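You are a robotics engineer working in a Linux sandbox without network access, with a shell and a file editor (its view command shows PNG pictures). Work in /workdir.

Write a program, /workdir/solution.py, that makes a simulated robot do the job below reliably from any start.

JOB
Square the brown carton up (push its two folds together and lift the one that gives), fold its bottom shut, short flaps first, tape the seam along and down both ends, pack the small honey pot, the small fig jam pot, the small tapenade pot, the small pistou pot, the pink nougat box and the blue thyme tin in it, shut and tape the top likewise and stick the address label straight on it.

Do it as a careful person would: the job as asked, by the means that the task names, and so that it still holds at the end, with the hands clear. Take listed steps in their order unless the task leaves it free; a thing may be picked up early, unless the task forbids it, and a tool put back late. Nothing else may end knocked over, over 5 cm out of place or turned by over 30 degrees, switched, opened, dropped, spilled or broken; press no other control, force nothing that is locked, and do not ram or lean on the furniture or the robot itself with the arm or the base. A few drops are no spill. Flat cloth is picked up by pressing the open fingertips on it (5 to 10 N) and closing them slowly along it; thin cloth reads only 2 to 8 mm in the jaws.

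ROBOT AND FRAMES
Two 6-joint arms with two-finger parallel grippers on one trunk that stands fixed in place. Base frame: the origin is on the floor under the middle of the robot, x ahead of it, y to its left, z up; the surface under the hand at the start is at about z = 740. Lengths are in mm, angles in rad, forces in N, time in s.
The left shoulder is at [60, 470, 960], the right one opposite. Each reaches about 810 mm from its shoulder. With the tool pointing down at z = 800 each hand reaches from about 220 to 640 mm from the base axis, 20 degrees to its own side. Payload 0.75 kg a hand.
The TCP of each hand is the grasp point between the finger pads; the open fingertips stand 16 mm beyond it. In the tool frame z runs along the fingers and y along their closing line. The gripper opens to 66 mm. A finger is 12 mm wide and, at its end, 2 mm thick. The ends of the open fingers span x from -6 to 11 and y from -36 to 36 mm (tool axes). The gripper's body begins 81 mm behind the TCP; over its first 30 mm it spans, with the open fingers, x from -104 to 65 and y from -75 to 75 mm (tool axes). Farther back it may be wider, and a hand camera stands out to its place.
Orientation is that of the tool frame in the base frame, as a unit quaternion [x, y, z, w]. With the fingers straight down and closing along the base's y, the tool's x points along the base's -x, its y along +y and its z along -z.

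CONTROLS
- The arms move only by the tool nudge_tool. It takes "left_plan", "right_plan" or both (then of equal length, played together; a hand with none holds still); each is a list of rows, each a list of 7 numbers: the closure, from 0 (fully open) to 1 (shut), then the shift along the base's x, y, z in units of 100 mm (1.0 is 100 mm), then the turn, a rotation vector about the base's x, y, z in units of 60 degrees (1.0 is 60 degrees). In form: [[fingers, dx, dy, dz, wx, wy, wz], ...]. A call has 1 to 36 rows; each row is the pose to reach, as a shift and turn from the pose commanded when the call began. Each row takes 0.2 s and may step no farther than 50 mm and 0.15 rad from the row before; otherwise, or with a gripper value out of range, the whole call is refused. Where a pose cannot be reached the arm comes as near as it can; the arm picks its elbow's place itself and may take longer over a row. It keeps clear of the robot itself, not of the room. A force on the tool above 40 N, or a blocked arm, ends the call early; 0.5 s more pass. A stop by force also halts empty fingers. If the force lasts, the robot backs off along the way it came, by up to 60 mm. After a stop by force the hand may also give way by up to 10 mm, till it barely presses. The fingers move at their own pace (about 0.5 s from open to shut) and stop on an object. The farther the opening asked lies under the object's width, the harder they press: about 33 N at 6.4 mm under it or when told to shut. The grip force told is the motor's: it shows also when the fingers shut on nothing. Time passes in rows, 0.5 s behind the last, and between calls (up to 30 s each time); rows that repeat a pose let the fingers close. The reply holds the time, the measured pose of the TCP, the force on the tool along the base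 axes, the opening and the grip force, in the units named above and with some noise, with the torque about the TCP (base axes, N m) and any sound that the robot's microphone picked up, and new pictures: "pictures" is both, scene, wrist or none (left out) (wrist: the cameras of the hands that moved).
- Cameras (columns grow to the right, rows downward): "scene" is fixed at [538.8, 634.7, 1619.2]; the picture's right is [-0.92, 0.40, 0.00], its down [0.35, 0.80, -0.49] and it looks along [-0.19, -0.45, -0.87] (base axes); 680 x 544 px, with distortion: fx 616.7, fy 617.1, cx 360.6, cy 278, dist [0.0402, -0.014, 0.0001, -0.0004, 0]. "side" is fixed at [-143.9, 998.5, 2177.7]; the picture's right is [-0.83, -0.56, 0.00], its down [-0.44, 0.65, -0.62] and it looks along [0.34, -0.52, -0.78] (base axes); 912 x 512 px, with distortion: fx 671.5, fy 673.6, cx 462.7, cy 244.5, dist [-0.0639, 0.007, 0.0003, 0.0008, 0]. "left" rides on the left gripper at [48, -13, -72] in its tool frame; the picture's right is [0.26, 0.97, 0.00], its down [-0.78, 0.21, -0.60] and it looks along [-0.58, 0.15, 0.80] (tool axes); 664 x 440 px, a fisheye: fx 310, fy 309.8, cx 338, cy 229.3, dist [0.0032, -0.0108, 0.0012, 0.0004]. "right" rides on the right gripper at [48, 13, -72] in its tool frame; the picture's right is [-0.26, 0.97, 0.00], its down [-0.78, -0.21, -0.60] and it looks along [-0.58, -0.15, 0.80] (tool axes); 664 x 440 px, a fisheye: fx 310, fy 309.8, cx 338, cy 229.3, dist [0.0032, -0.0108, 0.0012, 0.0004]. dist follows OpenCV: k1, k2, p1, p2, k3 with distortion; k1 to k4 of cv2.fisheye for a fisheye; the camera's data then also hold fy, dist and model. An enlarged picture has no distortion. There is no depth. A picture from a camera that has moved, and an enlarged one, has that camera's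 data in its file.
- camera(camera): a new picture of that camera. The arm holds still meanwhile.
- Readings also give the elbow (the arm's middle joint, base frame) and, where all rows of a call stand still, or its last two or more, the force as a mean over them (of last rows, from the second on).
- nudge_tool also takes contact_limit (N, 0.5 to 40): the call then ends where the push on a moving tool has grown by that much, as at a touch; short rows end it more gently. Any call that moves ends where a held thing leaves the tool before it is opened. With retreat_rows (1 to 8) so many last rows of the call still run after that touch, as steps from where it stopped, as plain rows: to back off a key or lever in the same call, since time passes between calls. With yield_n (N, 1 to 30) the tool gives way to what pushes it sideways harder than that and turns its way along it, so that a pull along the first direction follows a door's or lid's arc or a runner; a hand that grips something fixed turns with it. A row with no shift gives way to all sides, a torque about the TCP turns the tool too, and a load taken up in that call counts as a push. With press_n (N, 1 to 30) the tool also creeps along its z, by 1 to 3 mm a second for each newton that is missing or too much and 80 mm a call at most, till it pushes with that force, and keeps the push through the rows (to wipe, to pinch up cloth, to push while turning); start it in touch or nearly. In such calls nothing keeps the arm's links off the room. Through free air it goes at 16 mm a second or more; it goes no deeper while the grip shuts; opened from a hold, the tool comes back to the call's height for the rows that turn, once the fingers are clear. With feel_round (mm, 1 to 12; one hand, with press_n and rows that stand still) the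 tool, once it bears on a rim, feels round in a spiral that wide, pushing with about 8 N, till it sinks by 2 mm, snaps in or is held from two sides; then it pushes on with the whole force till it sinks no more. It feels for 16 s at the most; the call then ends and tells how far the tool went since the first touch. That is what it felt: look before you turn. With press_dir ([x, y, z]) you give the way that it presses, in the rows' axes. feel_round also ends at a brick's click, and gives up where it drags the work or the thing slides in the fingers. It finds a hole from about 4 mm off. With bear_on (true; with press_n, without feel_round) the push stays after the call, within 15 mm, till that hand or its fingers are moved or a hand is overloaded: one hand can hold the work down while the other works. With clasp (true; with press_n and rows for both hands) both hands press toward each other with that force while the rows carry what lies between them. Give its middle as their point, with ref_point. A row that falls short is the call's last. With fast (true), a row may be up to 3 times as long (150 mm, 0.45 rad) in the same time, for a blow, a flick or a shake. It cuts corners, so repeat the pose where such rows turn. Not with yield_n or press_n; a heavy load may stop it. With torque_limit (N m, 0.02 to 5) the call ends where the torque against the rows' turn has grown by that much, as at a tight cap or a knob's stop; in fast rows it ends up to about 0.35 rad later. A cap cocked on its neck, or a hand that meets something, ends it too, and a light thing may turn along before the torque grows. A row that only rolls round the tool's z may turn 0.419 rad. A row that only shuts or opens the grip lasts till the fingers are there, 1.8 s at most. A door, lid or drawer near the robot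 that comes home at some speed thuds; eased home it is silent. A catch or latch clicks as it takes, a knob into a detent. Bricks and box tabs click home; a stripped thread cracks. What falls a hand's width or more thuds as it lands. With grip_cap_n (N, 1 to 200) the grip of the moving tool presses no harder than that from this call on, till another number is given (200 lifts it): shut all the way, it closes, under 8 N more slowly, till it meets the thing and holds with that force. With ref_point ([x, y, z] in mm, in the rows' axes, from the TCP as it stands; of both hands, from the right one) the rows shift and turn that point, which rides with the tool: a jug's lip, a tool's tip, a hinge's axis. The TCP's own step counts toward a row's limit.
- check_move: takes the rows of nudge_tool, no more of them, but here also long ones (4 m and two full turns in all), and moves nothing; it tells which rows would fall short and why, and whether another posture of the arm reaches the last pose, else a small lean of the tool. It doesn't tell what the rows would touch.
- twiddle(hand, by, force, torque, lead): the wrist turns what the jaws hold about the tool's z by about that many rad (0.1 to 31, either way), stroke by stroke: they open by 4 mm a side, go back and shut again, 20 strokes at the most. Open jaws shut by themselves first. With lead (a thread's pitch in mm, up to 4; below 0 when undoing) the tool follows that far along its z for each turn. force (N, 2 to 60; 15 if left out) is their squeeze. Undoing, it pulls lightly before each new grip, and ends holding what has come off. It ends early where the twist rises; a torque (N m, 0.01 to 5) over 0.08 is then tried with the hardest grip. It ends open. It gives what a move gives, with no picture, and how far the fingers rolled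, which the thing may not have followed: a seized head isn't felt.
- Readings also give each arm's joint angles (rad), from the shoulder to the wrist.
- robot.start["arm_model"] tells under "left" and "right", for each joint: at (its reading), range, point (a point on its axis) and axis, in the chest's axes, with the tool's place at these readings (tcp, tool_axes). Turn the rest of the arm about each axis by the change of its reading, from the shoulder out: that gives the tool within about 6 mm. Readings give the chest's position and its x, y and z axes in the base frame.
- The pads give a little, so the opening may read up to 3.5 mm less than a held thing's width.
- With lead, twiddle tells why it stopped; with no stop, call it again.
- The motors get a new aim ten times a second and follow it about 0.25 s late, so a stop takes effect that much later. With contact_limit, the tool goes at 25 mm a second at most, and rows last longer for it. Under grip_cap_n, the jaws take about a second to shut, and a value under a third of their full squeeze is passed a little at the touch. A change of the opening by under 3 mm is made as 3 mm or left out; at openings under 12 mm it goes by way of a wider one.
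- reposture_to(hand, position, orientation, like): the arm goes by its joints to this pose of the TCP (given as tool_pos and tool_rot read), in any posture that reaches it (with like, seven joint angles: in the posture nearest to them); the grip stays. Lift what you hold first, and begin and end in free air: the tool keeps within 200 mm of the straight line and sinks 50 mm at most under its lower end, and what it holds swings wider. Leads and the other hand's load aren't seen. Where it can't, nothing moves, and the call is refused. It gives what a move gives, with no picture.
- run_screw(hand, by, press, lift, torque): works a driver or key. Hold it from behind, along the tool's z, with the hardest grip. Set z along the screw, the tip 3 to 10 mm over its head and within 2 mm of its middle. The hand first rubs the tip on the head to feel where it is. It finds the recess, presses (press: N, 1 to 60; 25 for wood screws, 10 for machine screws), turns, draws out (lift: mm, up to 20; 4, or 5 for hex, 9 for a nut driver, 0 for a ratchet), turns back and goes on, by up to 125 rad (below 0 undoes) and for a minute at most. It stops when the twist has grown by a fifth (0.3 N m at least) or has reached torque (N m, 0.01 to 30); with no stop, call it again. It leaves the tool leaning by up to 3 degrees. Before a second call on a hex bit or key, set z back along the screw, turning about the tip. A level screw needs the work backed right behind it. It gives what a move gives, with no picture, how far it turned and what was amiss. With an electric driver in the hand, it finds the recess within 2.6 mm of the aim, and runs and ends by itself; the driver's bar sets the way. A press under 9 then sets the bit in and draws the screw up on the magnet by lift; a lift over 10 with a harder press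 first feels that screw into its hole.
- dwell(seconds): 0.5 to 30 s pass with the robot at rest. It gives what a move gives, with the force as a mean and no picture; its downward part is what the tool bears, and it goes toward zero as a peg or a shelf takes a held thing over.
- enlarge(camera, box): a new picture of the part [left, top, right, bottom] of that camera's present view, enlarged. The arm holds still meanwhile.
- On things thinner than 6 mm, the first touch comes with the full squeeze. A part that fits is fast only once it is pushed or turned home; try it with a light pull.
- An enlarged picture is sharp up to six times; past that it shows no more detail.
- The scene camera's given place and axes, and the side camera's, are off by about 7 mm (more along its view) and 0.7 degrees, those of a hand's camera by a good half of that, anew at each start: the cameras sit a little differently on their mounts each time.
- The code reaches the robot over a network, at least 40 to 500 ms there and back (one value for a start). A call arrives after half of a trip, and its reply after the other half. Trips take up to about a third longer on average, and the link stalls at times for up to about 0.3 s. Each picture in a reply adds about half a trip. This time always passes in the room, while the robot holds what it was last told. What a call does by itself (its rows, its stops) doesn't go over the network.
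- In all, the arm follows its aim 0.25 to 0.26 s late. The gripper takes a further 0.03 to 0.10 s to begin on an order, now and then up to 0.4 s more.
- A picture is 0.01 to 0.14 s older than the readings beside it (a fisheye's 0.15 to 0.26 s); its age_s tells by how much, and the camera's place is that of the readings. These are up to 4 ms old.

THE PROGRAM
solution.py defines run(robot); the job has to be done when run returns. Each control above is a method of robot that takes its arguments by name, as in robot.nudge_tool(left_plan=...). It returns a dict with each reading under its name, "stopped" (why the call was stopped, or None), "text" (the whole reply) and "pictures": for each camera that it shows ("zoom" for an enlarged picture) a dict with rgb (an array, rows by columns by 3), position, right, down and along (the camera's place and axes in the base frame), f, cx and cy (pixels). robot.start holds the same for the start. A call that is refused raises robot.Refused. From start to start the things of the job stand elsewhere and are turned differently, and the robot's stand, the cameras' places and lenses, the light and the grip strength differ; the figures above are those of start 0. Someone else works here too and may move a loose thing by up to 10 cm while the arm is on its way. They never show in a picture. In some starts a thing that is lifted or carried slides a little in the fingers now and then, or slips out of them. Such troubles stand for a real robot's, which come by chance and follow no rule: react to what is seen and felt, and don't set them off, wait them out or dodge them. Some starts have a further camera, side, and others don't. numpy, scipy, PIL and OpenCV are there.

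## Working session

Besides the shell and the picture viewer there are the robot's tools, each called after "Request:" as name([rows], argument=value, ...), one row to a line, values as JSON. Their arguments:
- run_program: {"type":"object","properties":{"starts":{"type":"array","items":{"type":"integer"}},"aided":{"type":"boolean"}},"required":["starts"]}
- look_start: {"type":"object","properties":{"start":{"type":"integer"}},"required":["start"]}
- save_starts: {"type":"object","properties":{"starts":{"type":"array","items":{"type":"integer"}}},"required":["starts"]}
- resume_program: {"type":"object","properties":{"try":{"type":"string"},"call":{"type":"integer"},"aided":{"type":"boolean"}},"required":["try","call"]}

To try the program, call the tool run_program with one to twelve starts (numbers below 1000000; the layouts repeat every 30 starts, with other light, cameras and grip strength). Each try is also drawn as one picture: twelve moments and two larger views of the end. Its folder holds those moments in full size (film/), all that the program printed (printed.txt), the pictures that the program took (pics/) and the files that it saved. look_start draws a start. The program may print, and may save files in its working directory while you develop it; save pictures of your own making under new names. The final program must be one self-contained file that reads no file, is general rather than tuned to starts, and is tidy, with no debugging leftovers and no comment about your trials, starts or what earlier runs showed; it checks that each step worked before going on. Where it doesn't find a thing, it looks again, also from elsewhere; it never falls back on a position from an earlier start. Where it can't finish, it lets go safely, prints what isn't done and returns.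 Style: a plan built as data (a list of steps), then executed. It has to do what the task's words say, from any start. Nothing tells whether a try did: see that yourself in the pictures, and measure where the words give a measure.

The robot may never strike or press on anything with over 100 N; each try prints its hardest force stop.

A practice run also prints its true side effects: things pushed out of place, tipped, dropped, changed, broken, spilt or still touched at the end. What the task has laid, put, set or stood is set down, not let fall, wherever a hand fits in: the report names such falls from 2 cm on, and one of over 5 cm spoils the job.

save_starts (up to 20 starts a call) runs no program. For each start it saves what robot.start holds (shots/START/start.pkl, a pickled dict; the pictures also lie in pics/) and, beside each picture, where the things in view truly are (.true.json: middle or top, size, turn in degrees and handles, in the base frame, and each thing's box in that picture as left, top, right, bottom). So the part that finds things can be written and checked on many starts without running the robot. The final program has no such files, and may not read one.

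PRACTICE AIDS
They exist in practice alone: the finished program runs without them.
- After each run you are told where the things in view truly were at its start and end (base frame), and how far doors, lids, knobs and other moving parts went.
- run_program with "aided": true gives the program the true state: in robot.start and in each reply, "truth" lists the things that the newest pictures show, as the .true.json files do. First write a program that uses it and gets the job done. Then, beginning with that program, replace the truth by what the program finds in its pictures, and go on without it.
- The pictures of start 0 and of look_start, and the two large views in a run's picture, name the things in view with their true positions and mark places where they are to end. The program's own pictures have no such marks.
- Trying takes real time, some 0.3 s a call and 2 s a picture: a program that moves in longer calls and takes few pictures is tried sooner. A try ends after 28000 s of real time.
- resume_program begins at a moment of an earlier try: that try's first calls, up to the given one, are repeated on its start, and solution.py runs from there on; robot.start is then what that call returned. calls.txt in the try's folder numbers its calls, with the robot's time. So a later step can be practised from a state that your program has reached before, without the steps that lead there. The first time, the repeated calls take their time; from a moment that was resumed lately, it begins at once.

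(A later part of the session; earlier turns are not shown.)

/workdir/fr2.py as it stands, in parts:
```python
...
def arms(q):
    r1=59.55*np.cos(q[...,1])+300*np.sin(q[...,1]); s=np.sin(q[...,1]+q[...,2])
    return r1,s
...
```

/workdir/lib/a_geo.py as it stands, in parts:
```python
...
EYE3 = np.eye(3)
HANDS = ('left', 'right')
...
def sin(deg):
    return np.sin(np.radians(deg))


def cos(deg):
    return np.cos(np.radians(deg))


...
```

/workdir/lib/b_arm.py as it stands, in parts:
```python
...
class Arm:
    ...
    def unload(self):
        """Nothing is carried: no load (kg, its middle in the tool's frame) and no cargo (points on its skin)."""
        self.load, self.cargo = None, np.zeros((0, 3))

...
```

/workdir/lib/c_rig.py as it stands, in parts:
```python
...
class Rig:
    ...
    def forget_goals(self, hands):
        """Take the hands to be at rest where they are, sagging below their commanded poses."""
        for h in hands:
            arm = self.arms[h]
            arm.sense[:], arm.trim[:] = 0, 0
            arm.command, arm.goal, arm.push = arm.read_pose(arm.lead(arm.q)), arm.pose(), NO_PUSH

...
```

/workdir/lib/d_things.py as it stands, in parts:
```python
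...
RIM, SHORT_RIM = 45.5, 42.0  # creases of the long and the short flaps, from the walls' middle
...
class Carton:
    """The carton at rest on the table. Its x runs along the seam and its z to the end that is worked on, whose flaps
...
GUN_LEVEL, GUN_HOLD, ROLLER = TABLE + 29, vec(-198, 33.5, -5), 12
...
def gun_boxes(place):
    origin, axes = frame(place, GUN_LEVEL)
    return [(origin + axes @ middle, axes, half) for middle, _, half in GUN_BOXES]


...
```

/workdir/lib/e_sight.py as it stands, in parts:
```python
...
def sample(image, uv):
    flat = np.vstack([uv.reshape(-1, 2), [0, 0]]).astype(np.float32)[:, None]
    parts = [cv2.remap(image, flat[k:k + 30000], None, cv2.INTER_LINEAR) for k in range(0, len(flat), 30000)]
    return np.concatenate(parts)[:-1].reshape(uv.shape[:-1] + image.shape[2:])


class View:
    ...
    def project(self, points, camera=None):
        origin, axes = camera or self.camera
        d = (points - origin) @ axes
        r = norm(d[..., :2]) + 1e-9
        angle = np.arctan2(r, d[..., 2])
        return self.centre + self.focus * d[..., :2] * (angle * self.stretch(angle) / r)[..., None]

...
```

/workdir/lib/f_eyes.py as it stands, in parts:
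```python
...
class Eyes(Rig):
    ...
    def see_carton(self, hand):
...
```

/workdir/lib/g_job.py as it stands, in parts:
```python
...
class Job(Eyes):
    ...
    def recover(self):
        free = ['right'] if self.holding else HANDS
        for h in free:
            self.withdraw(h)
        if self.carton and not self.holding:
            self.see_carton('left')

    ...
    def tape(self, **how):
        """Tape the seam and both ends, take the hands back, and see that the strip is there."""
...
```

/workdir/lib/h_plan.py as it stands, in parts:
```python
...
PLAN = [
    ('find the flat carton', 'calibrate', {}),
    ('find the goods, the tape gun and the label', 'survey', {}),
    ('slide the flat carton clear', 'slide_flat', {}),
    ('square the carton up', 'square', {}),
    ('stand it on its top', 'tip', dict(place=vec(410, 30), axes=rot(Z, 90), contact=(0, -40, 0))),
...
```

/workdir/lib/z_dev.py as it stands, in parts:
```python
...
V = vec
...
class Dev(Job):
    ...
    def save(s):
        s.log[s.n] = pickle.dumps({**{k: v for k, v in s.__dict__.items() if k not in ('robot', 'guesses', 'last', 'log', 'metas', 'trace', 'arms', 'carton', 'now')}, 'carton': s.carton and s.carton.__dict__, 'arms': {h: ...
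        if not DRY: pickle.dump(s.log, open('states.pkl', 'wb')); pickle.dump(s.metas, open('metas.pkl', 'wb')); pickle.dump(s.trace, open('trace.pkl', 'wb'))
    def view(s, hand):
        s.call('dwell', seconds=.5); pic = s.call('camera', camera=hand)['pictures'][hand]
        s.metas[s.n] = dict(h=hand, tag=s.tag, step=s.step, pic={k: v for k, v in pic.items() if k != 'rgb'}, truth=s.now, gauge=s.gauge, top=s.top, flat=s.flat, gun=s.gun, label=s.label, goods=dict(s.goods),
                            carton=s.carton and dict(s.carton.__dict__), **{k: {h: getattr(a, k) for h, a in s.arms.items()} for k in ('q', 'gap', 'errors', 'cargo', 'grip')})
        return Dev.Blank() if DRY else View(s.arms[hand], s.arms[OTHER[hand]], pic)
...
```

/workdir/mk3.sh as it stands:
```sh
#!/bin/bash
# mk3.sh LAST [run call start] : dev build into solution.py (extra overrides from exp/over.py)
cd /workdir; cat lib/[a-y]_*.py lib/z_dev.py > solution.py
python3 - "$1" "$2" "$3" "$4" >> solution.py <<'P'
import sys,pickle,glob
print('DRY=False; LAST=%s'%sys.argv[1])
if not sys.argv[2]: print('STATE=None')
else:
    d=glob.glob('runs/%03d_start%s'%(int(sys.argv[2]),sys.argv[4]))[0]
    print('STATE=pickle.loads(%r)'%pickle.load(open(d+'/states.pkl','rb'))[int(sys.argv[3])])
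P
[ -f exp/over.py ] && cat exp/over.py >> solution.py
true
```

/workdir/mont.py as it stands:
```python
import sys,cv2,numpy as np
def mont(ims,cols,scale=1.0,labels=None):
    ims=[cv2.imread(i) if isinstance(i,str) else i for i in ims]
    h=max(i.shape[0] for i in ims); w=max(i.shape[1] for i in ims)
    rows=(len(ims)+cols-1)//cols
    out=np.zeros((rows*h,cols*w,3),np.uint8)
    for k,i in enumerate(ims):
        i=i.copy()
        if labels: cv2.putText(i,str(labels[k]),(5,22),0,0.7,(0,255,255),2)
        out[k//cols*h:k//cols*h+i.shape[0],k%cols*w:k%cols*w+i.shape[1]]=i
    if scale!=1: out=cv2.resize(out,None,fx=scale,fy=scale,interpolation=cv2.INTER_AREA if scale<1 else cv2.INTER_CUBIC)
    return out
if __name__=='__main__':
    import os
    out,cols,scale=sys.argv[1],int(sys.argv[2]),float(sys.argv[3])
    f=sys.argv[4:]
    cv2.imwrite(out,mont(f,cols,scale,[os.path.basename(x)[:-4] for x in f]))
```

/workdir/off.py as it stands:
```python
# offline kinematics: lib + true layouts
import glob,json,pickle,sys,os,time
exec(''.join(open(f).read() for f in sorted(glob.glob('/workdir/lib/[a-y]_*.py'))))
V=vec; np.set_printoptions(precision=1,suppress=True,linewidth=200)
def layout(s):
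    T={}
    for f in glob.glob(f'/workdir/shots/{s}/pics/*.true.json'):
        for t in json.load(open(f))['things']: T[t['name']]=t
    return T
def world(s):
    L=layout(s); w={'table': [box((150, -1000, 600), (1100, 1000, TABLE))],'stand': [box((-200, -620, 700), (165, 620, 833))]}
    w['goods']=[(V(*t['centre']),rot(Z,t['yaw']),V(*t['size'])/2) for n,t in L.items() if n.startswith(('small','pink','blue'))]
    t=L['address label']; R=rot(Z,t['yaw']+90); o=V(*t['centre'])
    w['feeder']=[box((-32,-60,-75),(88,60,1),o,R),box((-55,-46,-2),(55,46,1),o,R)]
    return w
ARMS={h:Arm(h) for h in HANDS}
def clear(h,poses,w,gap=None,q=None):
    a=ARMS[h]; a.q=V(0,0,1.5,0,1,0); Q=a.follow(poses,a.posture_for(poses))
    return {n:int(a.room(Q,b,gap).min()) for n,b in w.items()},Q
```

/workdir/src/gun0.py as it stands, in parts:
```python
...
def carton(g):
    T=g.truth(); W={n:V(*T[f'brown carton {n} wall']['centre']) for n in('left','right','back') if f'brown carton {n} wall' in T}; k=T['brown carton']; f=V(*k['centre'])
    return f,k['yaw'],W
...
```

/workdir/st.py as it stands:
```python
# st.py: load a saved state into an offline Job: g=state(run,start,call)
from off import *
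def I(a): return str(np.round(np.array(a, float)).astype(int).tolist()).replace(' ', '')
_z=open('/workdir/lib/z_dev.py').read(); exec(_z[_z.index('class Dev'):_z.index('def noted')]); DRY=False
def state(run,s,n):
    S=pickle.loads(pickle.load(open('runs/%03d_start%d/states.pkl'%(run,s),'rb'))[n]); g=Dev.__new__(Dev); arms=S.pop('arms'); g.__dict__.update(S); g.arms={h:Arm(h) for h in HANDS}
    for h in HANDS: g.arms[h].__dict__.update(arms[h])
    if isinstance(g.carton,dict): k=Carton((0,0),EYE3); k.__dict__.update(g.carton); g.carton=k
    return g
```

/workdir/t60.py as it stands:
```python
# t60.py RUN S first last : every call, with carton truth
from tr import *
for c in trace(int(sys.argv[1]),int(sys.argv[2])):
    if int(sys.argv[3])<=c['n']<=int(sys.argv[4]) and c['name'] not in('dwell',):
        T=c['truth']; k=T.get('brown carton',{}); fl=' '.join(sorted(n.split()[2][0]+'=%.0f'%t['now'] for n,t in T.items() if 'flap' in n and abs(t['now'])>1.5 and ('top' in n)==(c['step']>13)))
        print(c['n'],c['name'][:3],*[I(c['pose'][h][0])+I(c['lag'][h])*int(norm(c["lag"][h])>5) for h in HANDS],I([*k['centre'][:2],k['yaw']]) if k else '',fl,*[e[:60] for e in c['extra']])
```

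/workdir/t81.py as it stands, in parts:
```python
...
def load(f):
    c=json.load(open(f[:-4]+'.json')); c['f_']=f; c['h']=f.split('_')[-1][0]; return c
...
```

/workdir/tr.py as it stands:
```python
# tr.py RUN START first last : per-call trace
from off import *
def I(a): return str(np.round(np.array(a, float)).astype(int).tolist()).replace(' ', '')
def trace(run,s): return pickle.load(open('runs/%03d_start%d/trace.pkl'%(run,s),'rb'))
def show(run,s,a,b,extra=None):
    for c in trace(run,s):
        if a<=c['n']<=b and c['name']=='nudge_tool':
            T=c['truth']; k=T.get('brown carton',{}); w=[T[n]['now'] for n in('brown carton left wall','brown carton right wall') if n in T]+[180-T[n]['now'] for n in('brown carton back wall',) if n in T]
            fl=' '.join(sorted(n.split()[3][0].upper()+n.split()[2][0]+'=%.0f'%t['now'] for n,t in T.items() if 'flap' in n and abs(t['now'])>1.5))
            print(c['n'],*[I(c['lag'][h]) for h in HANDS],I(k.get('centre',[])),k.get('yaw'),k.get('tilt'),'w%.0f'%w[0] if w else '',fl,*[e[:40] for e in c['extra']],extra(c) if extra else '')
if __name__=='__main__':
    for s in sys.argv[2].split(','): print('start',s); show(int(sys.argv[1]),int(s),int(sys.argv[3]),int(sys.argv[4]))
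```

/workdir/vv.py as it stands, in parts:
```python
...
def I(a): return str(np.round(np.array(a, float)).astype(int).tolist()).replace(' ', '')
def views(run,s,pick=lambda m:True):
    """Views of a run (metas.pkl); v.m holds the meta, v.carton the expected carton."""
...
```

```bash
cd /workdir; cat lib/c_rig.py; sed -n 1,194p lib/b_arm.py
```

```text
# ---------------------------------------------------------------- moving both arms

class Rig:
    """Moves the arms by their true poses. A waypoint is (position, axes[, closure[, push]]); None keeps a part as it is."""

    def __init__(self, robot):
        self.robot, self.last = robot, {}
        self.arms = {h: Arm(h) for h in HANDS}
        self.things = {'table': [box((150, -1000, 600), (1100, 1000, TABLE))],
                       'stand': [box((-200, -620, 700), (165, 620, 833)), box((-290, -60, 833), (-180, 60, 1700))],
                       'shoulders': [box((-65, -65, -127), (65, 65, 30), arm.shoulder) for arm in self.arms.values()],
                       'card': [box((650, -400, TABLE), (900, 200, 1050))]}
        self.note(robot.start)
        self.forget_goals(HANDS)

    def note(self, reply):
        self.last.update(reply)
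        for h, arm in self.arms.items():
            R = Rotation.from_quat(self.last[h + '_tool_rot']).as_matrix()
            arm.q = arm.read_joints(vec(*self.last[h + '_tool_pos']), R, np.delete(self.last[h + '_joint angles'], 2))
            arm.gap = self.last[h + '_finger_gap']

    def call(self, name, **args):
        try:
            reply = getattr(self.robot, name)(**args)
        except self.robot.Refused as why:
            raise Trouble(f'{name} was refused: {why}')
        self.note(reply)
        return reply

    def move(self, name, ends, **args):
        """Call a control that takes the hands to these commanded poses. Notes a stop, and a load that has left the fingers."""
        gaps, reply = {h: self.arms[h].gap for h in ends}, self.call(name, **args)
        stopped = reply['stopped'] or 'out of reach' * ('out of reach' in reply['text'])
        for h, command in ends.items():
            self.arms[h].command = command
        if stopped:
            self.call('dwell', seconds=1)
            self.forget_goals(HANDS if reply['stopped'] else ends)
            for h in ends:
                if self.arms[h].gap < gaps[h] - 8:
                    self.arms[h].unload()
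            raise Trouble(f'a move was stopped: {stopped}')

    def forget_goals(self, hands):
        """Take the hands to be at rest where they are, sagging below their commanded poses."""
        for h in hands:
            arm = self.arms[h]
            arm.sense[:], arm.trim[:] = 0, 0
            arm.command, arm.goal, arm.push = arm.read_pose(arm.lead(arm.q)), arm.pose(), NO_PUSH

    def obstacles(self, hand=None, but=()):
        boxes = [b for name, boxes in self.things.items() if name not in but for b in boxes]
        return boxes + (self.arms[OTHER[hand]].boxes() if hand else [])

    def ease(self, hand, poses, but=()):
        """How well a hand can follow these poses: 0 at best, less the nearer it gets to things or to its joints' ends."""
        arm = self.arms[hand]
        try:
            Q = arm.follow(poses, arm.posture_for(poses))
        except Trouble:
            return -99
        room = arm.room(Q, self.obstacles(but=('table', *but)), 66 * (1 - poses[0][2])).min()
        margins = vec(np.minimum(Q - LIMITS[:, 0], LIMITS[:, 1] - Q).min(), abs(Q[:, 4]).min(), Q[:, 2].min() - .45,
                      1.7 - abs(np.diff(Q, axis=0, prepend=Q[:1])).max(), room / 40)
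        return -(np.maximum(0, .4 - margins) ** 2).sum()

    def travel(self, hand, *poses, wrist=None):
        """Go round everything to the first pose, in a posture that suits the others too."""
        arm, grip = self.arms[hand], poses[0][2]
        if grip > arm.grip:
            self.go(**{hand: (None, None, grip)})
        arm.sense[:], arm.trim[:] = 0, 0
        goal = arm.posture_for(poses) if wrist is None else arm.joints(*poses[0][:2])[wrist]
        way = arm.route(goal, self.obstacles(hand))
        while way:
            p = arm.pose(np.linspace(arm.q, way[0], 15))[0]
            if norm(p - np.linspace(p[0], p[-1], 15)).max() > 130 or p[:, 2].min() < min(p[0, 2], p[-1, 2]) - 30:
                way.insert(0, (arm.q + way[0]) / 2)
                continue
            q = arm.lead(way.pop(0))
            p, R = arm.read_pose(q)
            self.move('reposture_to', {hand: (p, R)}, hand=hand, position=p.tolist(),
                      orientation=Rotation.from_matrix(R).as_quat().tolist(), like=np.insert(q, 2, 0).tolist())
            arm.goal, arm.push = arm.pose(), NO_PUSH
        arm.goal = poses[0][:2]
        if grip < arm.grip:
            self.go(**{hand: (None, None, grip)})

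    def rows(self, ways, step, turn, start='goal'):
        """Cut the hands' waypoints into rows that are played together."""
        now = {h: (*getattr(self.arms[h], start), self.arms[h].grip, self.arms[h].push) for h in ways}
        rows = {h: [] for h in ways}
        for k in range(max(map(len, ways.values()))):
            to, turns, n = {}, {}, 1
            for h, way in ways.items():
                w = (*way[min(k, len(way) - 1)], None, None)
                to[h] = tuple(old if new is None else new for old, new in zip(now[h], w))
                turns[h] = logm(to[h][1] @ now[h][1].T)
                n = max(n, norm(to[h][0] - now[h][0]) / step, np.degrees(norm(turns[h])) / turn, norm(to[h][3] - now[h][3]) / 3)
            for h in ways:
                (p, R, _, push), n = now[h], np.ceil(n)
                rows[h] += [(p + (to[h][0] - p) * t, expm(turns[h] * t) @ R, to[h][2], push + (to[h][3] - push) * t)
                            for t in np.arange(1, n + 1) / n]
            now = to
        return rows

    def go(self, step=25, turn=6, hold=0, limits=None, **ways):
        """Move through waypoints on straight lines."""
        rows = self.rows({h: w if isinstance(w, list) else [w] for h, w in ways.items()}, step, turn)
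        commands = {}
        for h in ways:
            arm, commands[h] = self.arms[h], []
            rows[h] += rows[h][-1:] * hold
            q = arm.joints(*arm.goal, arm.q)
            for p, R, grip, push in rows[h]:
                q, old = arm.joints(p, R, q), q
                arm.sense = np.clip(arm.sense + (q - old) / np.radians(.04), -1, 1)
                commands[h].append((*arm.read_pose(arm.lead(q, push)), grip))
        commands = self.rows(commands, 48, 8.3, 'command')
        for first in range(0, len(commands[h]), 36):
            plans, ends = {}, {}
            for h in ways:
                arm, part = self.arms[h], commands[h][first:first + 36]
                plans[h + '_plan'] = [[float(grip), *((p - arm.command[0]) / 100).tolist(),
                                       *(logm(R @ arm.command[1].T) / np.radians(60)).tolist()] for p, R, grip, _ in part]
                ends[h], arm.grip = part[-1][:2], part[-1][2]
            self.move('nudge_tool', ends, **plans, **(limits or {}))
        for h in ways:
            self.arms[h].goal, self.arms[h].push = rows[h][-1][:2], rows[h][-1][3]

    def shift(self, hand, by, grip=None, **options):
        self.go(**{hand: (self.arms[hand].goal[0] + by, None, grip, NO_PUSH)}, **options)

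    def lag(self, hand, point=(0, 0, 0)):
        """Where a point of the tool is, from where it was sent: a hand that meets something stays behind."""
        (p, R), (goal, axes) = self.arms[hand].pose(), self.arms[hand].goal
        return p - goal + (R - axes) @ point

    def withdraw(self, hand):
        """Let go of anything but a load, and draw the hand back along its fingers or upward till it is clear."""
        arm, boxes, options = self.arms[hand], self.obstacles(hand), []
        p, R = arm.pose()
        squeezing = not len(arm.cargo) and arm.gap > 66 * (1 - arm.grip) + 1
        self.go(**{hand: (p, R, max(0, 1 - (arm.gap + 12) / 66) if squeezing else arm.grip, NO_PUSH)}, hold=2)
        for way in (-R[:, 2], unit(1.01 * Z - R[:, 2]), Z):
            poses, room = [], []
            while len(poses) < 12 and (not room or room[-1] < 35):
                pose = (p + 20 * way * len(poses), R)
                try:
                    room.append(arm.room(arm.follow([pose], arm.q), boxes).min())
                except Trouble:
                    break
                poses.append(pose)
            options.append((min(room[1:] or room) + min(room[-1], 35) - len(room) / 4, poses[-1]))
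        self.go(**{hand: max(options, key=lambda o: o[0])[1]}, step=12)

    def settle(self, *hands):
        """Take out what the hands are off their goals in free air."""
        for h in hands:
            arm = self.arms[h]
            arm.trim += .8 * (arm.q - arm.joints(*arm.goal, arm.q))
        self.go(**{h: (None, None) for h in hands})


# ---------------------------------------------------------------- the arm (joints in rad)

LIMITS = np.array([[-3.054, 3.054], [-1.815, 1.2217], [0.035, 2.75], [-3.054, 3.054], [-1.8326, 2.199], [-3.054, 3.054]])
UPPER, FORE, HAND = vec(59.55, 0, 300), 300.0, 199.7
# The soft joints: sag per N m of the arm's own weight and of a load, and the width of their friction band.
SAG = np.radians([0, .179, .177, .63, .43, 1])
GIVE = np.radians([.47, .216, .252, .73, 1.55, 5.5])
NO_PUSH = np.zeros(6)
BAND, BAND_PER_NM = np.radians([.27, .158, .325, .138, .08, .28]), np.radians([0, .083, .027, 0, 0, 0])


def hinge(axis, a):
    c, s, R = np.cos(a), np.sin(a), np.zeros(np.shape(a) + (3, 3))
    i, j = (axis + 1) % 3, (axis + 2) % 3
    R[..., axis, axis], R[..., i, i], R[..., j, j], R[..., j, i], R[..., i, j] = 1, c, c, s, -s
    return R


def hand_boxes(side, gap):
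    """The gripper in its tool frame."""
    parts = {'rail': box((-17, -76, -73), (19, 76, -102)), 'slide': box((-36, -76, -90), (30, 76, -102)),
             'eye': box((40, -13 * side - 12, -72), (64, -13 * side + 12, -94)), 'wrist': box((-32, -40, -102), (38, 40, -225)),
             'bulge': box((-112, -25, -95), (-78, 25, -139)), 'stem': box((-78, -20, -112), (-32, 20, -139))}
    for s in (-1, 1):
        for k, (z0, z1, x0, x1, y1) in enumerate(((16, 6, -4, 10, 4), (6, -10, -9, 14, 10), (-10, -30, -16, 19, 17), (-30, -73, -26, 27, 25))):
            parts[f'finger{s}{k}'] = box((x0, s * (gap / 2 + 1.3 * k), z0), (x1, s * (gap / 2 + y1), z1))
    return parts


class Arm:
    """One arm's kinematics, and how its true pose differs from the pose that it reads."""

    def __init__(self, name):
        self.name, self.side = name, SIDE[name]
        self.shoulder = vec(60, 470 * self.side, 960)
        self.signs = vec(-self.side, 1, 1, -self.side, 1, -self.side)
        self.errors = np.zeros(18)  # joint zeros (deg), base shift, base tilt (deg), camera shift, camera turn (deg)
        self.sense, self.trim = np.zeros(6), np.zeros(6)
        self.grip, self.push = 0.0, NO_PUSH
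        self.q = self.command = self.goal = self.gap = None
        self.unload()

    def unload(self):
        """Nothing is carried: no load (kg, its middle in the tool's frame) and no cargo (points on its skin)."""
        self.load, self.cargo = None, np.zeros((0, 3))

    def links(self, q):
        """The axes of the six links, the elbow and the wrist; q may hold many postures."""
        R, frames = EYE3, []
        for k, axis in enumerate((2, 1, 1, 2, 1, 2)):
            R = R @ hinge(axis, q[..., k] * self.signs[k])
            frames.append(R)
        elbow = self.shoulder + frames[1] @ UPPER
        return frames, elbow, elbow + FORE * frames[2][..., 2]

    def read_pose(self, q):
        frames, _, wrist = self.links(q)
        return wrist + HAND * frames[5][..., 2], frames[5]

    def read_joints(self, p, R, near=None):
        """Both wrist postures for a pose as read, or the one nearer to the given joints."""
        w = p - HAND * R[:, 2] - self.shoulder
        upper, bend = norm(UPPER), np.arctan2(UPPER[0], UPPER[2])
        c = (w @ w - upper ** 2 - FORE ** 2) / (2 * upper * FORE)
        if abs(c) > 1:
            raise Trouble(f'the {self.name} hand cannot reach {np.round(p)}')
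        turn, e = np.arctan2(w[1], w[0]), np.arccos(c)
        lift = np.arctan2(np.hypot(w[0], w[1]), w[2]) - np.arctan2(FORE * np.sin(e), upper + FORE * np.cos(e)) - bend
        M = (hinge(2, turn) @ hinge(1, lift + e + bend)).T @ R
        both = [vec(turn, lift, e + bend, np.arctan2(s * M[1, 2], s * M[0, 2]), s * np.arccos(np.clip(M[2, 2], -1, 1)),
                    np.arctan2(s * M[2, 1], -s * M[2, 0])) * self.signs for s in (1, -1)]
        return both if near is None else min(both, key=lambda q: abs(q - near)[3:].sum())

    def pose(self, q=None, errors=None):
        """The true pose of the TCP."""
        e = self.errors if errors is None else errors
        p, R = self.read_pose((self.q if q is None else q) + np.radians(e[:6]))
        tilt = expm(np.radians(e[9:12]))
        return self.shoulder + (p - self.shoulder) @ tilt.T + e[6:9], tilt @ R

    def joints(self, p, R, near=None):
        """The joint readings at which the TCP truly has this pose."""
        e, tilt = self.errors, expm(np.radians(self.errors[9:12]))
        return self.read_joints(self.shoulder + (p - e[6:9] - self.shoulder) @ tilt, tilt.T @ R, near) - np.radians(e[:6])

    def tip(self, point=(0, 0, 16)):
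        p, R = self.pose()
        return p + R @ vec(*point)

    def lead(self, q, push=NO_PUSH):
        """The joint aim that brings the soft joints to rest at q while the TCP exerts a force and a torque (N, N m)."""
        F, elbow, wrist = self.links(q)
        origins = np.array([self.shoulder, self.shoulder, elbow, wrist, wrist, wrist])
        axes = np.array([f[:, k] for f, k in zip(F, (2, 1, 1, 2, 1, 2))]) * self.signs[:, None]

        def torque(kg, point, link=5):
            return np.cross(point - origins, axes)[:, 2] * 9.81e-3 * kg * (np.arange(6) <= link)

        own = (torque(.79, self.shoulder + F[1] @ vec(20, 0, 206), 1) + torque(.32, elbow + 105 * F[2][:, 2], 2)
               + torque(.41, elbow + 250 * F[2][:, 2], 3) + torque(.115, wrist + 46 * F[4][:, 2], 4)
               + torque(.55, wrist + F[5] @ vec(-12, 0, 112)))
        load = torque(self.load[0], wrist + F[5] @ (self.load[1] + HAND * Z)) if self.load else 0
        load = load - np.cross(axes, wrist + HAND * F[5][:, 2] - origins) @ push[:3] / 1000 - axes @ push[3:]
        return q - SAG * own - GIVE * load + (BAND + BAND_PER_NM * abs(own + load)) * self.sense - self.trim

    def boxes(self, q=None):
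        """The arm as an obstacle."""
        q = self.q if q is None else q
        p, R = self.pose(q)
        F, elbow, _ = self.links(q)
        parts = [(p + R @ c, R, half) for c, _, half in hand_boxes(self.side, 66 * (1 - self.grip)).values()]
        if len(self.cargo):
            parts.append(box(self.cargo.min(0), self.cargo.max(0), p, R))
        return parts + [box((-30, -42, -30), (30, 42, 325), elbow, F[2]), box((-30, -50, 0), (85, 50, 330), self.shoulder, F[1])]

    def skin(self, q, gap=None):
        """Points all over the hand, its cargo and the forearm, for each posture of q."""
        gap = 66 * (1 - self.grip) if gap is None else gap
        hand = np.vstack([box_skin(b) for b in hand_boxes(self.side, gap).values()] + [self.cargo])
        p, R = self.pose(q)
        F, elbow, _ = self.links(q)
        fore = box_skin(box((-28, -40, 0), (28, 40, 320)), 45)
        return np.concatenate([p[:, None] + hand @ R.transpose(0, 2, 1), elbow[:, None] + fore @ F[3].transpose(0, 2, 1)], 1)

    def room(self, q, boxes, gap=None):
        """The clearance of each posture of q (rows) from each box (columns)."""
        points = self.skin(q, gap)
        middle = points.mean(1)
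        reach = norm(points - middle[:, None]).max(1)
        out = np.array([box_distance(middle, b) - reach for b in boxes]).T
        for k, b in enumerate(boxes):
            near = out[:, k] < 40
            if near.any():
                out[near, k] = box_distance(points[near], b).min(1)
        return out

    def follow(self, poses, q):
        out = []
        for w in poses:
            q = self.joints(w[0], w[1], q)
            out.append(q)
        return np.array(out)

    def posture_for(self, poses):
        """Joints for the first pose from which the others follow well inside the joints' ranges."""
        def margin(q):
            Q = self.follow(poses, q)
            ends = np.minimum(Q - LIMITS[:, 0], LIMITS[:, 1] - Q)[:, 3:].min()
            jump = abs(np.diff(Q, axis=0, prepend=Q[:1])).max()
            return min(ends, abs(Q[:, 4]).min(), 2.2 - jump, .35) - .02 * abs(q - self.q).max()
        return max(self.joints(*poses[0][:2]), key=margin)

    def route(self, goal, boxes, margin=22):
        """Postures that lead to the goal on straight joint moves, clear of the boxes."""
        ends = np.array([self.q, goal])
        own = np.minimum(margin, self.room(ends, boxes) - 2)

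        def free(a, b, first, last):
            t = np.linspace(0, 1, int(abs((b - a) * [3, 3, 3, 1.5, 1.5, 1]).max() / .12) + 3)[:, None]
            Q = a + (b - a) * t
            need = np.full((len(Q), len(boxes)), float(margin))
            p = self.pose(Q)[0]
            for k, used in ((0, first), (1, last)):
                if used:
                    need = np.minimum(need, own[k] + .12 * norm(p - p[-k])[:, None])
            return (self.room(Q, boxes) >= need).all()

        if free(*ends, True, True):
            return [goal]
        rng = np.random.default_rng(0)
        for count in (120, 400):
            t = np.clip(rng.uniform(-.3, 1.3, (count, 1)), 0, 1)
            spread = rng.uniform(.1, 1, (count, 1)) * [.45, .45, .45, .7, .7, .7]
            nodes = ends[0] + (ends[1] - ends[0]) * t + (rng.normal(size=(count, 6)) - [0, .7, 0, 0, 0, 0]) * spread
            nodes = np.clip(nodes, LIMITS[:, 0] + .1, LIMITS[:, 1] - .1)
            nodes = np.vstack([ends, nodes[self.room(nodes, boxes).min(1) > margin + 3]])
            cost, checked = norm((nodes[:, None] - nodes) * [2, 2, 2, 1, 1, 1]) ** 1.2 + .5, set()
            for _ in range(count):
                length, before = dijkstra(cost, indices=0, return_predecessors=True)
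                if np.isinf(length[1]):
                    break
                path = [1]
                while path[0]:
                    path.insert(0, before[path[0]])
                for i, j in zip(path, path[1:]):
                    if (i, j) not in checked and not free(nodes[i], nodes[j], i == 0, j == 1):
                        cost[i, j] = cost[j, i] = np.inf
                        break
                    checked.add((i, j))
                else:
                    return list(nodes[path[1:]])
        raise Trouble(f'no free way for the {self.name} arm')
```

```bash
cd /workdir; cat > t82.py <<'P'
from vv import *
vs=views(88,4029,lambda m:m['tag']=='roller' and m['step']==9)
def score(view, carton, x, z, R=45):
    arc = np.array([(-12.3 * cos(a), -25, RIM + 2 + ROLLER + z + 12.3 * sin(a)) for a in range(-32, 65, 8)])
    grid = np.stack(np.meshgrid(x + np.arange(-24, 24.1, .7), np.arange(-R, R+.1, .7), 0), -1).reshape(-1, 1, 3)
    light = np.log(view.rgb[..., 0] + 12)
    inner, rim, outer = (sample(light, view.project(carton.middle + (grid + arc + y * Y) @ carton.axes.T)) for y in (3.5, 0, -4))
    s = np.clip(np.minimum(inner, outer) - rim, -.2, .8).mean(1)
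    return I(grid[s.argmax(),0,:2]), round(float(s.max()),2)
def cam(f):
    c=json.load(open(f)); return V(*c['position']), np.array([c[k] for k in('right','down','along')]).T
for v,ref,ns in ((vs[0],231,(230,297,375,461)),(vs[1],240,(239,307,385,471))):
    a=v.m['asked'][0]; print('088',a,score(v,v.carton,*a[1:]))
    p0,R0=cam('runs/088_start4029/pics/%d_left.json'%ref); C=v.camera
    for n in ns:
        p,R=cam('runs/087_start4029/pics/%d_left.json'%n)
        v.camera=(C[0]+p-p0, R@R0.T@C[1]); v.rgb=cv2.GaussianBlur(cv2.imread('runs/087_start4029/pics/%d_left.png'%n)[...,::-1].astype(np.float32),(0,0),.7)
        print(n,I(p-p0),score(v,v.carton,*a[1:]))
P
python3 t82.py; python3 t58.py 88 4029 1; python3 t60.py 88 4029 186 222
```

```text
088 ('roller', 91, np.float64(12.038948969555394)) ('[90,1]', 0.58)
230 [-1,-1,0] ('[91,-9]', 0.43)
297 [1,4,0] ('[90,3]', 0.43)
375 [12,7,0] ('[96,2]', 0.4)
461 [13,7,0] ('[99,1]', 0.43)
088 ('roller', 91, 0) ('[89,9]', 0.55)
239 [-1,-1,0] ('[96,-31]', 0.35)
307 [1,3,-1] ('[91,11]', 0.52)
385 [9,4,-1] ('[99,5]', 0.5)
471 [9,3,0] ('[96,3]', 0.47)
88 4029 9 F24 [122,-6,-59,16,1]r [120,-8,-59,17,1] [121,-6,-23,18,1]r
88 4029 9 F24 [-121,4,-38,-18,-1]r [-122,7,-43,-20,0] [-121,7,-70,-20,0]r
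88 4029 25 F24 [123,-6,-61,17,0]r [122,-9,-61,19,0] [122,-6,-26,20,0]rrS
88 4029 25 F24 [-120,5,-35,-19,0]r [-121,7,-38,-21,1] [-121,7,-68,-21,1]rrS
186 nud [416,-53,939] [325,-423,819] [403,59,-178] b=90 f=87 l=90 r=90
188 cam [416,-53,939] [325,-423,818] [403,59,-178] b=90 f=87 l=90 r=90 taken
189 nud [416,-53,939] [325,-424,763] [403,59,-178] b=90 f=87 l=90 r=90
190 nud [416,-53,939] [325,-424,763] [403,59,-178] b=90 f=87 l=90 r=90
191 nud [416,-53,939] [364,-406,881] [403,59,-178] b=90 f=87 l=90 r=90
192 nud [415,-53,939] [374,-411,995] [403,59,-178] b=90 f=87 l=90 r=90
193 nud [419,-50,939] [375,-411,995] [403,59,-178] b=90 f=87 l=90 r=90
194 nud [419,-49,939][3,4,1] [560,-31,1144] [403,60,-178] b=90 f=87 l=90 r=90
196 cam [419,-48,939][3,4,1] [560,-31,1143]  b=90 f=87 l=90 taken
197 nud [419,-48,939][3,4,1] [568,-33,1080][2,-1,-4]  b=90 f=87 l=90
198 nud [419,-48,939][3,4,1] [566,-40,1082][5,-8,-2]  b=90 f=87 l=90 heard: rip
199 nud [419,-48,939][4,4,1] [562,-42,1084][8,-10,-1]  b=90 f=87 l=90
200 nud [419,-48,939][4,4,1] [559,-39,1120][4,-7,-5]  b=90 f=87 l=90 heard: rip
201 nud [419,-48,939][4,5,1] [562,-33,1146]  b=90 f=87 l=90 heard: rip
202 nud [424,-45,939][8,8,1] [561,-34,1138]  b=90 f=90 l=90 heard: rip
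203 nud [424,-45,939][8,8,1] [561,-34,1138]  b=90 f=90 l=90
205 cam [424,-45,939][8,8,1] [561,-33,1138]  b=90 f=90 l=90 taken
206 nud [424,-45,939][8,8,1] [559,-32,1139]  b=90 f=90 l=90 heard: rip
207 nud [400,32,939] [559,-32,1139]  b=90 f=90 l=90
208 nud [400,32,939] [379,-38,1136]  b=90 f=90 l=90 heard: rip, rip, rip, rip
209 nud [398,30,939] [165,-42,1098]  b=90 f=90 l=90
210 nud [397,30,939] [134,-42,1069]  b=90 f=90 l=90
211 nud [397,30,939] [141,-41,1063][0,1,-5]  b=90 f=90 l=90 heard: rip
212 nud [397,30,939] [144,-41,1062][-3,1,-6]  b=90 f=90 l=90
213 nud [397,30,939] [146,-41,1037]  b=90 f=90 l=90 heard: rip
214 nud [397,30,938] [219,-39,1086]  b=90 f=90 l=90 heard: snap
215 nud [397,30,938] [238,-38,1224]  b=90 f=90 l=90
216 nud [387,69,1005] [237,-39,1225]  b=90 f=90 l=90
217 nud [386,70,1004] [364,-412,995]  b=90 f=90 l=90
218 rep [291,155,1112][-95,85,107] [365,-412,995]  b=90 f=90 l=90
220 cam [291,155,1112] [365,-412,995] [404,53,-178] f=90 l=90 r=90 taken
221 rep [346,54,1094][58,-101,-18] [365,-412,995] [404,53,-178] b=90 f=90 l=90 r=90
```

```bash
cd /workdir; python3 - <<'P'
import cv2,glob,numpy as np
from mont import mont
n=['400_left','403_left','406_left','410_left','486_left','489_left','492_left','496_left','519_left']
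ims=[cv2.imread('runs/087_start4029/pics/%s.png'%k) for k in n]
cv2.imwrite('v/a.png',mont(ims,3,.7,n))
P
tail -42 runs/087_start4029/calls.txt | awk '{printf "%s:%s:%s ", $1,$2,substr($4,1,3)}'
```

```text
436:838.1:rep 437:839.1:dwe 438:839.2:cam 439:841.0:rep 440:842.0:dwe 441:842.1:cam 442:844.8:rep 443:846.2:rep 444:847.2:dwe 445:847.3:cam 446:849.1:rep 447:850.9:rep 448:852.8:rep 449:853.8:dwe 450:853.9:cam 451:855.9:rep 452:856.9:dwe 453:857.0:cam 454:858.9:rep 455:860.6:rep 456:861.7:dwe 457:861.7:cam 458:863.0:nud 459:863.7:nud 460:864.9:nud 461:865.7:nud 462:867.6:rep 463:869.0:rep 464:870.1:dwe 465:870.1:cam 466:872.8:rep 467:873.8:dwe 468:873.9:cam 469:876.4:nud 470:878.0:dwe 471:879.1:nud 472:879.9:nud 473:881.0:nud 474:881.8:nud 475:883.9:rep 476:885.8:rep 477:887.0:nud 
```

View /workdir/v/a.png

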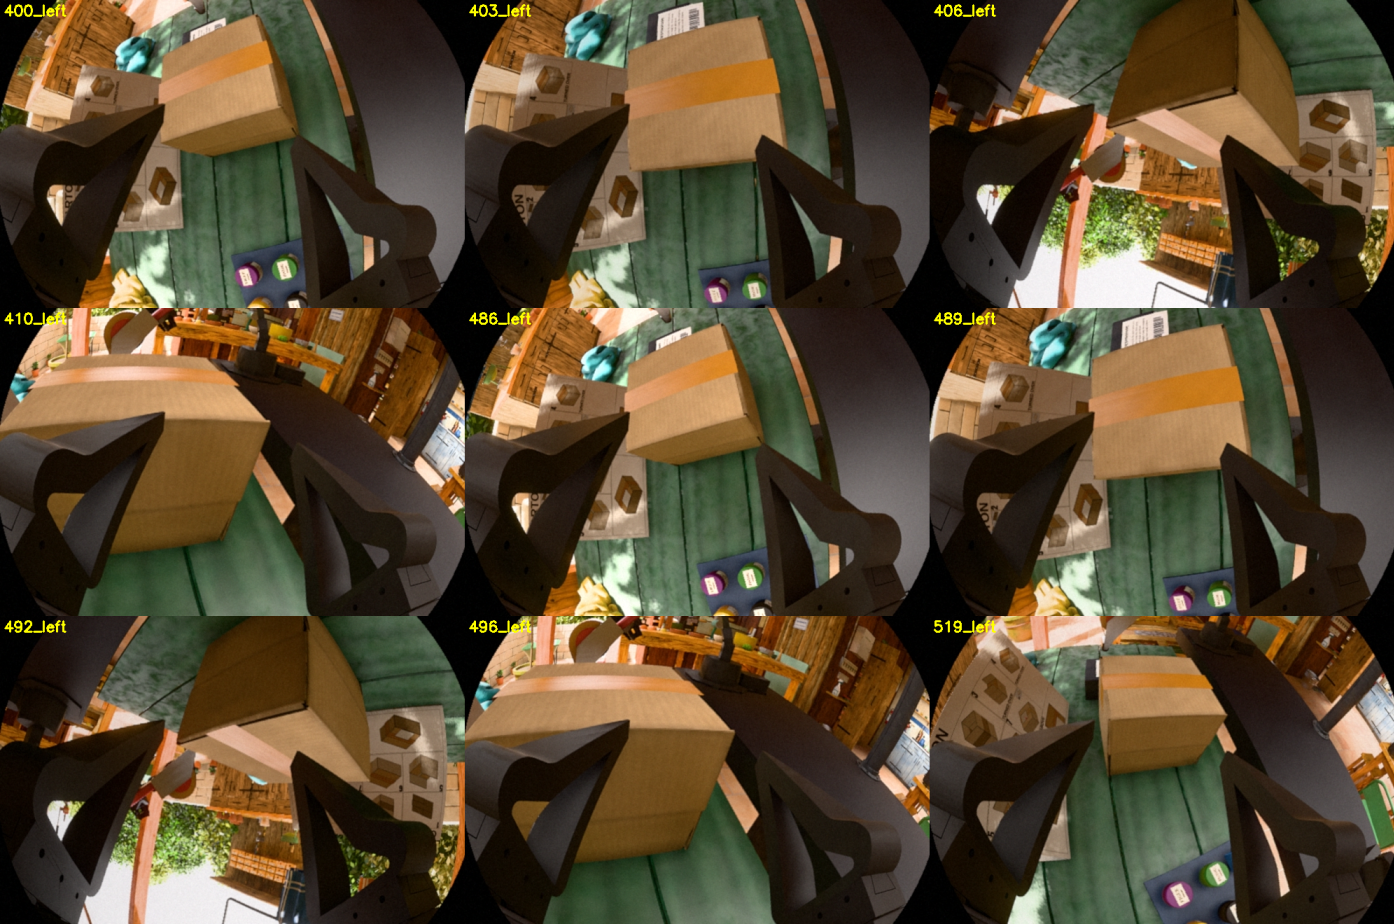

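```bash
cd /workdir; python3 - <<'P'
import glob,os
C=[l.split() for l in open('runs/087_start4029/calls.txt') if l[0].isdigit()]
cams=[c for c in C if c[3]=='camera']; F=[os.path.basename(f)[:-4] for f in sorted(glob.glob('runs/087_start4029/pics/*.png')) if not os.path.basename(f).startswith('000')]
print(len(cams),len(F)); print([(c[0],f) for c,f in zip(cams,F)][27:])
P
head -3 runs/087_start4029/calls.txt; cat st.py; cat t60.py; for s in 4022 4023 4026 4027 4032 4033 4034 4035; do echo $s; cat runs/087_start$s/printed.txt | cut -c1-200; done
```

```text
71 71
[('187', '220_right'), ('195', '230_left'), ('204', '239_left'), ('218', '255_left'), ('221', '259_left'), ('228', '266_left'), ('231', '269_left'), ('240', '279_right'), ('246', '285_right'), ('257', '297_left'), ('266', '307_left'), ('281', '324_left'), ('284', '327_left'), ('287', '330_left'), ('291', '334_left'), ('294', '337_left'), ('297', '340_left'), ('304', '347_left'), ('313', '357_right'), ('319', '363_right'), ('330', '375_left'), ('339', '385_left'), ('353', '400_left'), ('356', '403_left'), ('359', '406_left'), ('363', '410_left'), ('368', '415_left'), ('371', '418_left'), ('375', '423_left'), ('383', '431_left'), ('386', '434_left'), ('395', '443_right'), ('401', '449_right'), ('412', '461_left'), ('421', '471_left'), ('435', '486_left'), ('438', '489_left'), ('441', '492_left'), ('445', '496_left'), ('450', '501_left'), ('453', '504_left'), ('457', '508_left'), ('465', '516_left'), ('468', '519_left')]
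1 1.1 s dwell
2 1.1 s camera
3 3.3 s reposture_to
# st.py: load a saved state into an offline Job: g=state(run,start,call)
from off import *
def I(a): return str(np.round(np.array(a, float)).astype(int).tolist()).replace(' ', '')
_z=open('/workdir/lib/z_dev.py').read(); exec(_z[_z.index('class Dev'):_z.index('def noted')]); DRY=False
def state(run,s,n):
    S=pickle.loads(pickle.load(open('runs/%03d_start%d/states.pkl'%(run,s),'rb'))[n]); g=Dev.__new__(Dev); arms=S.pop('arms'); g.__dict__.update(S); g.arms={h:Arm(h) for h in HANDS}
    for h in HANDS: g.arms[h].__dict__.update(arms[h])
    if isinstance(g.carton,dict): k=Carton((0,0),EYE3); k.__dict__.update(g.carton); g.carton=k
    return g
# t60.py RUN S first last : every call, with carton truth
from tr import *
for c in trace(int(sys.argv[1]),int(sys.argv[2])):
    if int(sys.argv[3])<=c['n']<=int(sys.argv[4]) and c['name'] not in('dwell',):
        T=c['truth']; k=T.get('brown carton',{}); fl=' '.join(sorted(n.split()[2][0]+'=%.0f'%t['now'] for n,t in T.items() if 'flap' in n and abs(t['now'])>1.5 and ('top' in n)==(c['step']>13)))
        print(c['n'],c['name'][:3],*[I(c['pose'][h][0])+I(c['lag'][h])*int(norm(c["lag"][h])>5) for h in HANDS],I([*k['centre'][:2],k['yaw']]) if k else '',fl,*[e[:60] for e in c['extra']])
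4022
The carton is packed, taped and labelled.
4023
Could not pack the pistou pot: the pistou pot is not where it was.
The carton is packed, taped and labelled.
4026
The carton is packed, taped and labelled.
4027
The carton is packed, taped and labelled.
4032
The carton is packed, taped and labelled.
4033
The carton is packed, taped and labelled.
4034
The carton is packed, taped and labelled.
4035
The carton is packed, taped and labelled.
```

```bash
cd /workdir; ls exp/over.py 2>/dev/null; cat > exp/over.py <<'P'
def run(robot):
    global G
    G = g = Dev(robot)
    k = Carton((0, 0), EYE3); k.__dict__.update(g.carton); g.carton = k
    for a in g.arms.values(): a.unload(); a.grip = 0
    g.forget_goals(HANDS); g.holding = False; g.nod = 0; g.veer = 5.5; g.things['gun'] = gun_boxes(g.gun)
    try:
        g.see_carton('left')
        for k in range(2):
            g.save(); print(f'pass#{g.n}')
            try: g.tape(**PLAN[9][2]); print('ok')
            except Trouble as t: print(t); g.recover()
    finally: g.save()
P
./mk3.sh 9 88 192 4029
```

```text
(no output)
```

Request:
resume_program(try="087_start4029", call=313, aided=true)

```text
start 4029: the program ran to its end; ended at 886 s after 167 calls; force stops 0; side effects: pc gun is still touched; picture: runs/089_start4029/film.png
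truly, at the start (base frame, mm): brown carton middle [367.0, 104.0, 742.0], turned -80.0 degrees; small honey pot middle [413.0, 413.0, 769.0], turned -78.0 degrees; brown carton inside top [328.0, 97.0, 838.0], turned -80.0 degrees; small fig jam pot middle [431.0, 327.0, 769.0], turned -78.0 degrees; small tapenade pot middle [333.0, 396.0, 769.0], turned -78.0 degrees; small pistou pot middle [351.0, 310.0, 769.0], turned -78.0 degrees; pink nougat box middle [253.0, 379.0, 762.0], turned -78.0 degrees; blue thyme tin middle [271.0, 293.0, 765.0], turned -78.0 degrees; address label middle [470.0, -263.0, 815.0], turned -91.0 degrees; red tape gun middle [387.0, -407.0, 769.0], turned -3.0 degrees; preserves board middle [342.0, 353.0, 744.0], turned -78.0 degrees; label feeder middle [498.0, -264.0, 777.0], turned -91.0 degrees; brown carton left wall middle [365.0, 114.0, 749.0], turned to 2.0 degrees (shut 90.0, open 0.0); brown carton left bottom flap middle [277.0, 98.0, 749.0], turned to 0.0 degrees (shut 90.0, open 0.0); brown carton left top flap middle [454.0, 130.0, 749.0], turned to 0.0 degrees (shut 90.0, open 0.0); brown carton front bottom flap middle [275.0, 88.0, 742.0], turned to 0.0 degrees (shut 90.0, open 0.0)
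truly, at the end (base frame, mm): brown carton middle [406.0, 57.0, 881.0], turned -178.0 degrees; small honey pot middle [413.0, 413.0, 769.0], turned -78.0 degrees; brown carton inside top [410.0, -40.0, 921.0], turned -178.0 degrees; small fig jam pot middle [431.0, 327.0, 769.0], turned -78.0 degrees; small tapenade pot middle [333.0, 396.0, 769.0], turned -78.0 degrees; small pistou pot middle [351.0, 310.0, 769.0], turned -78.0 degrees; pink nougat box middle [253.0, 379.0, 762.0], turned -78.0 degrees; blue thyme tin middle [271.0, 293.0, 765.0], turned -78.0 degrees; address label middle [470.0, -263.0, 815.0], turned -91.0 degrees; red tape gun middle [457.0, -404.0, 899.0], turned 5.0 degrees; label feeder middle [498.0, -264.0, 777.0], turned -91.0 degrees; brown carton back wall middle [413.0, -137.0, 881.0], turned to 90.0 degrees (shut 90.0, open 0.0); brown carton front bottom flap middle [408.0, 8.0, 927.0], turned to 90.3 degrees (shut 90.0, open 0.0); brown carton back bottom flap middle [412.0, -89.0, 927.0], turned to 90.2 degrees (shut 90.0, open 0.0); brown carton left bottom flap middle [468.0, -38.0, 923.0], turned to 90.0 degrees (shut 90.0, open 0.0); brown carton back top flap middle [413.0, -136.0, 788.0], turned to 1.1 degrees (shut 90.0, open 0.0)
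truly, parts that move: brown carton left wall turns from 90 (shut) to 0 (open) degrees: 2 at the start, 2 to 135 on the way, 90 at the end; brown carton left bottom flap turns from 90 (shut) to 0 (open) degrees: 0 at the start, 0 to 124.3 on the way, 90 at the end; brown carton left top flap turns from 90 (shut) to 0 (open) degrees: 0 at the start, 0 to 0.4 on the way, 0.4 at the end; brown carton front bottom flap turns from 90 (shut) to 0 (open) degrees: 0 at the start, -2 to 90.3 on the way, 90.3 at the end; brown carton back bottom flap turns from 90 (shut) to 0 (open) degrees: 0 at the start, 0 to 90.3 on the way, 90.2 at the end; brown carton right bottom flap turns from 90 (shut) to 0 (open) degrees: -0 at the start, -0 to 124.3 on the way, 90 at the end; brown carton back wall turns from 90 (shut) to 0 (open) degrees: 178 at the start, 45 to 178 on the way, 90 at the end; brown carton right wall turns from 90 (shut) to 0 (open) degrees: 2 at the start, 2 to 135 on the way, 90 at the end
(carton unseen #195) pass#198
roller4[87,4,14] roller6[90,6,-1] (near unseen #247) (near unseen #251) (near unseen #256) (near unseen #259) (near unseen #263) the tape (near) is not to be seen
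(carton unseen #271) pass#274
roller2[90,3,11] roller5[88,5,-1] (carton unseen #323) (near unseen #332) (near unseen #336) (near unseen #341) (near unseen #344) (near unseen #348) the tape (near) is not to be seen
(carton unseen #356)
```

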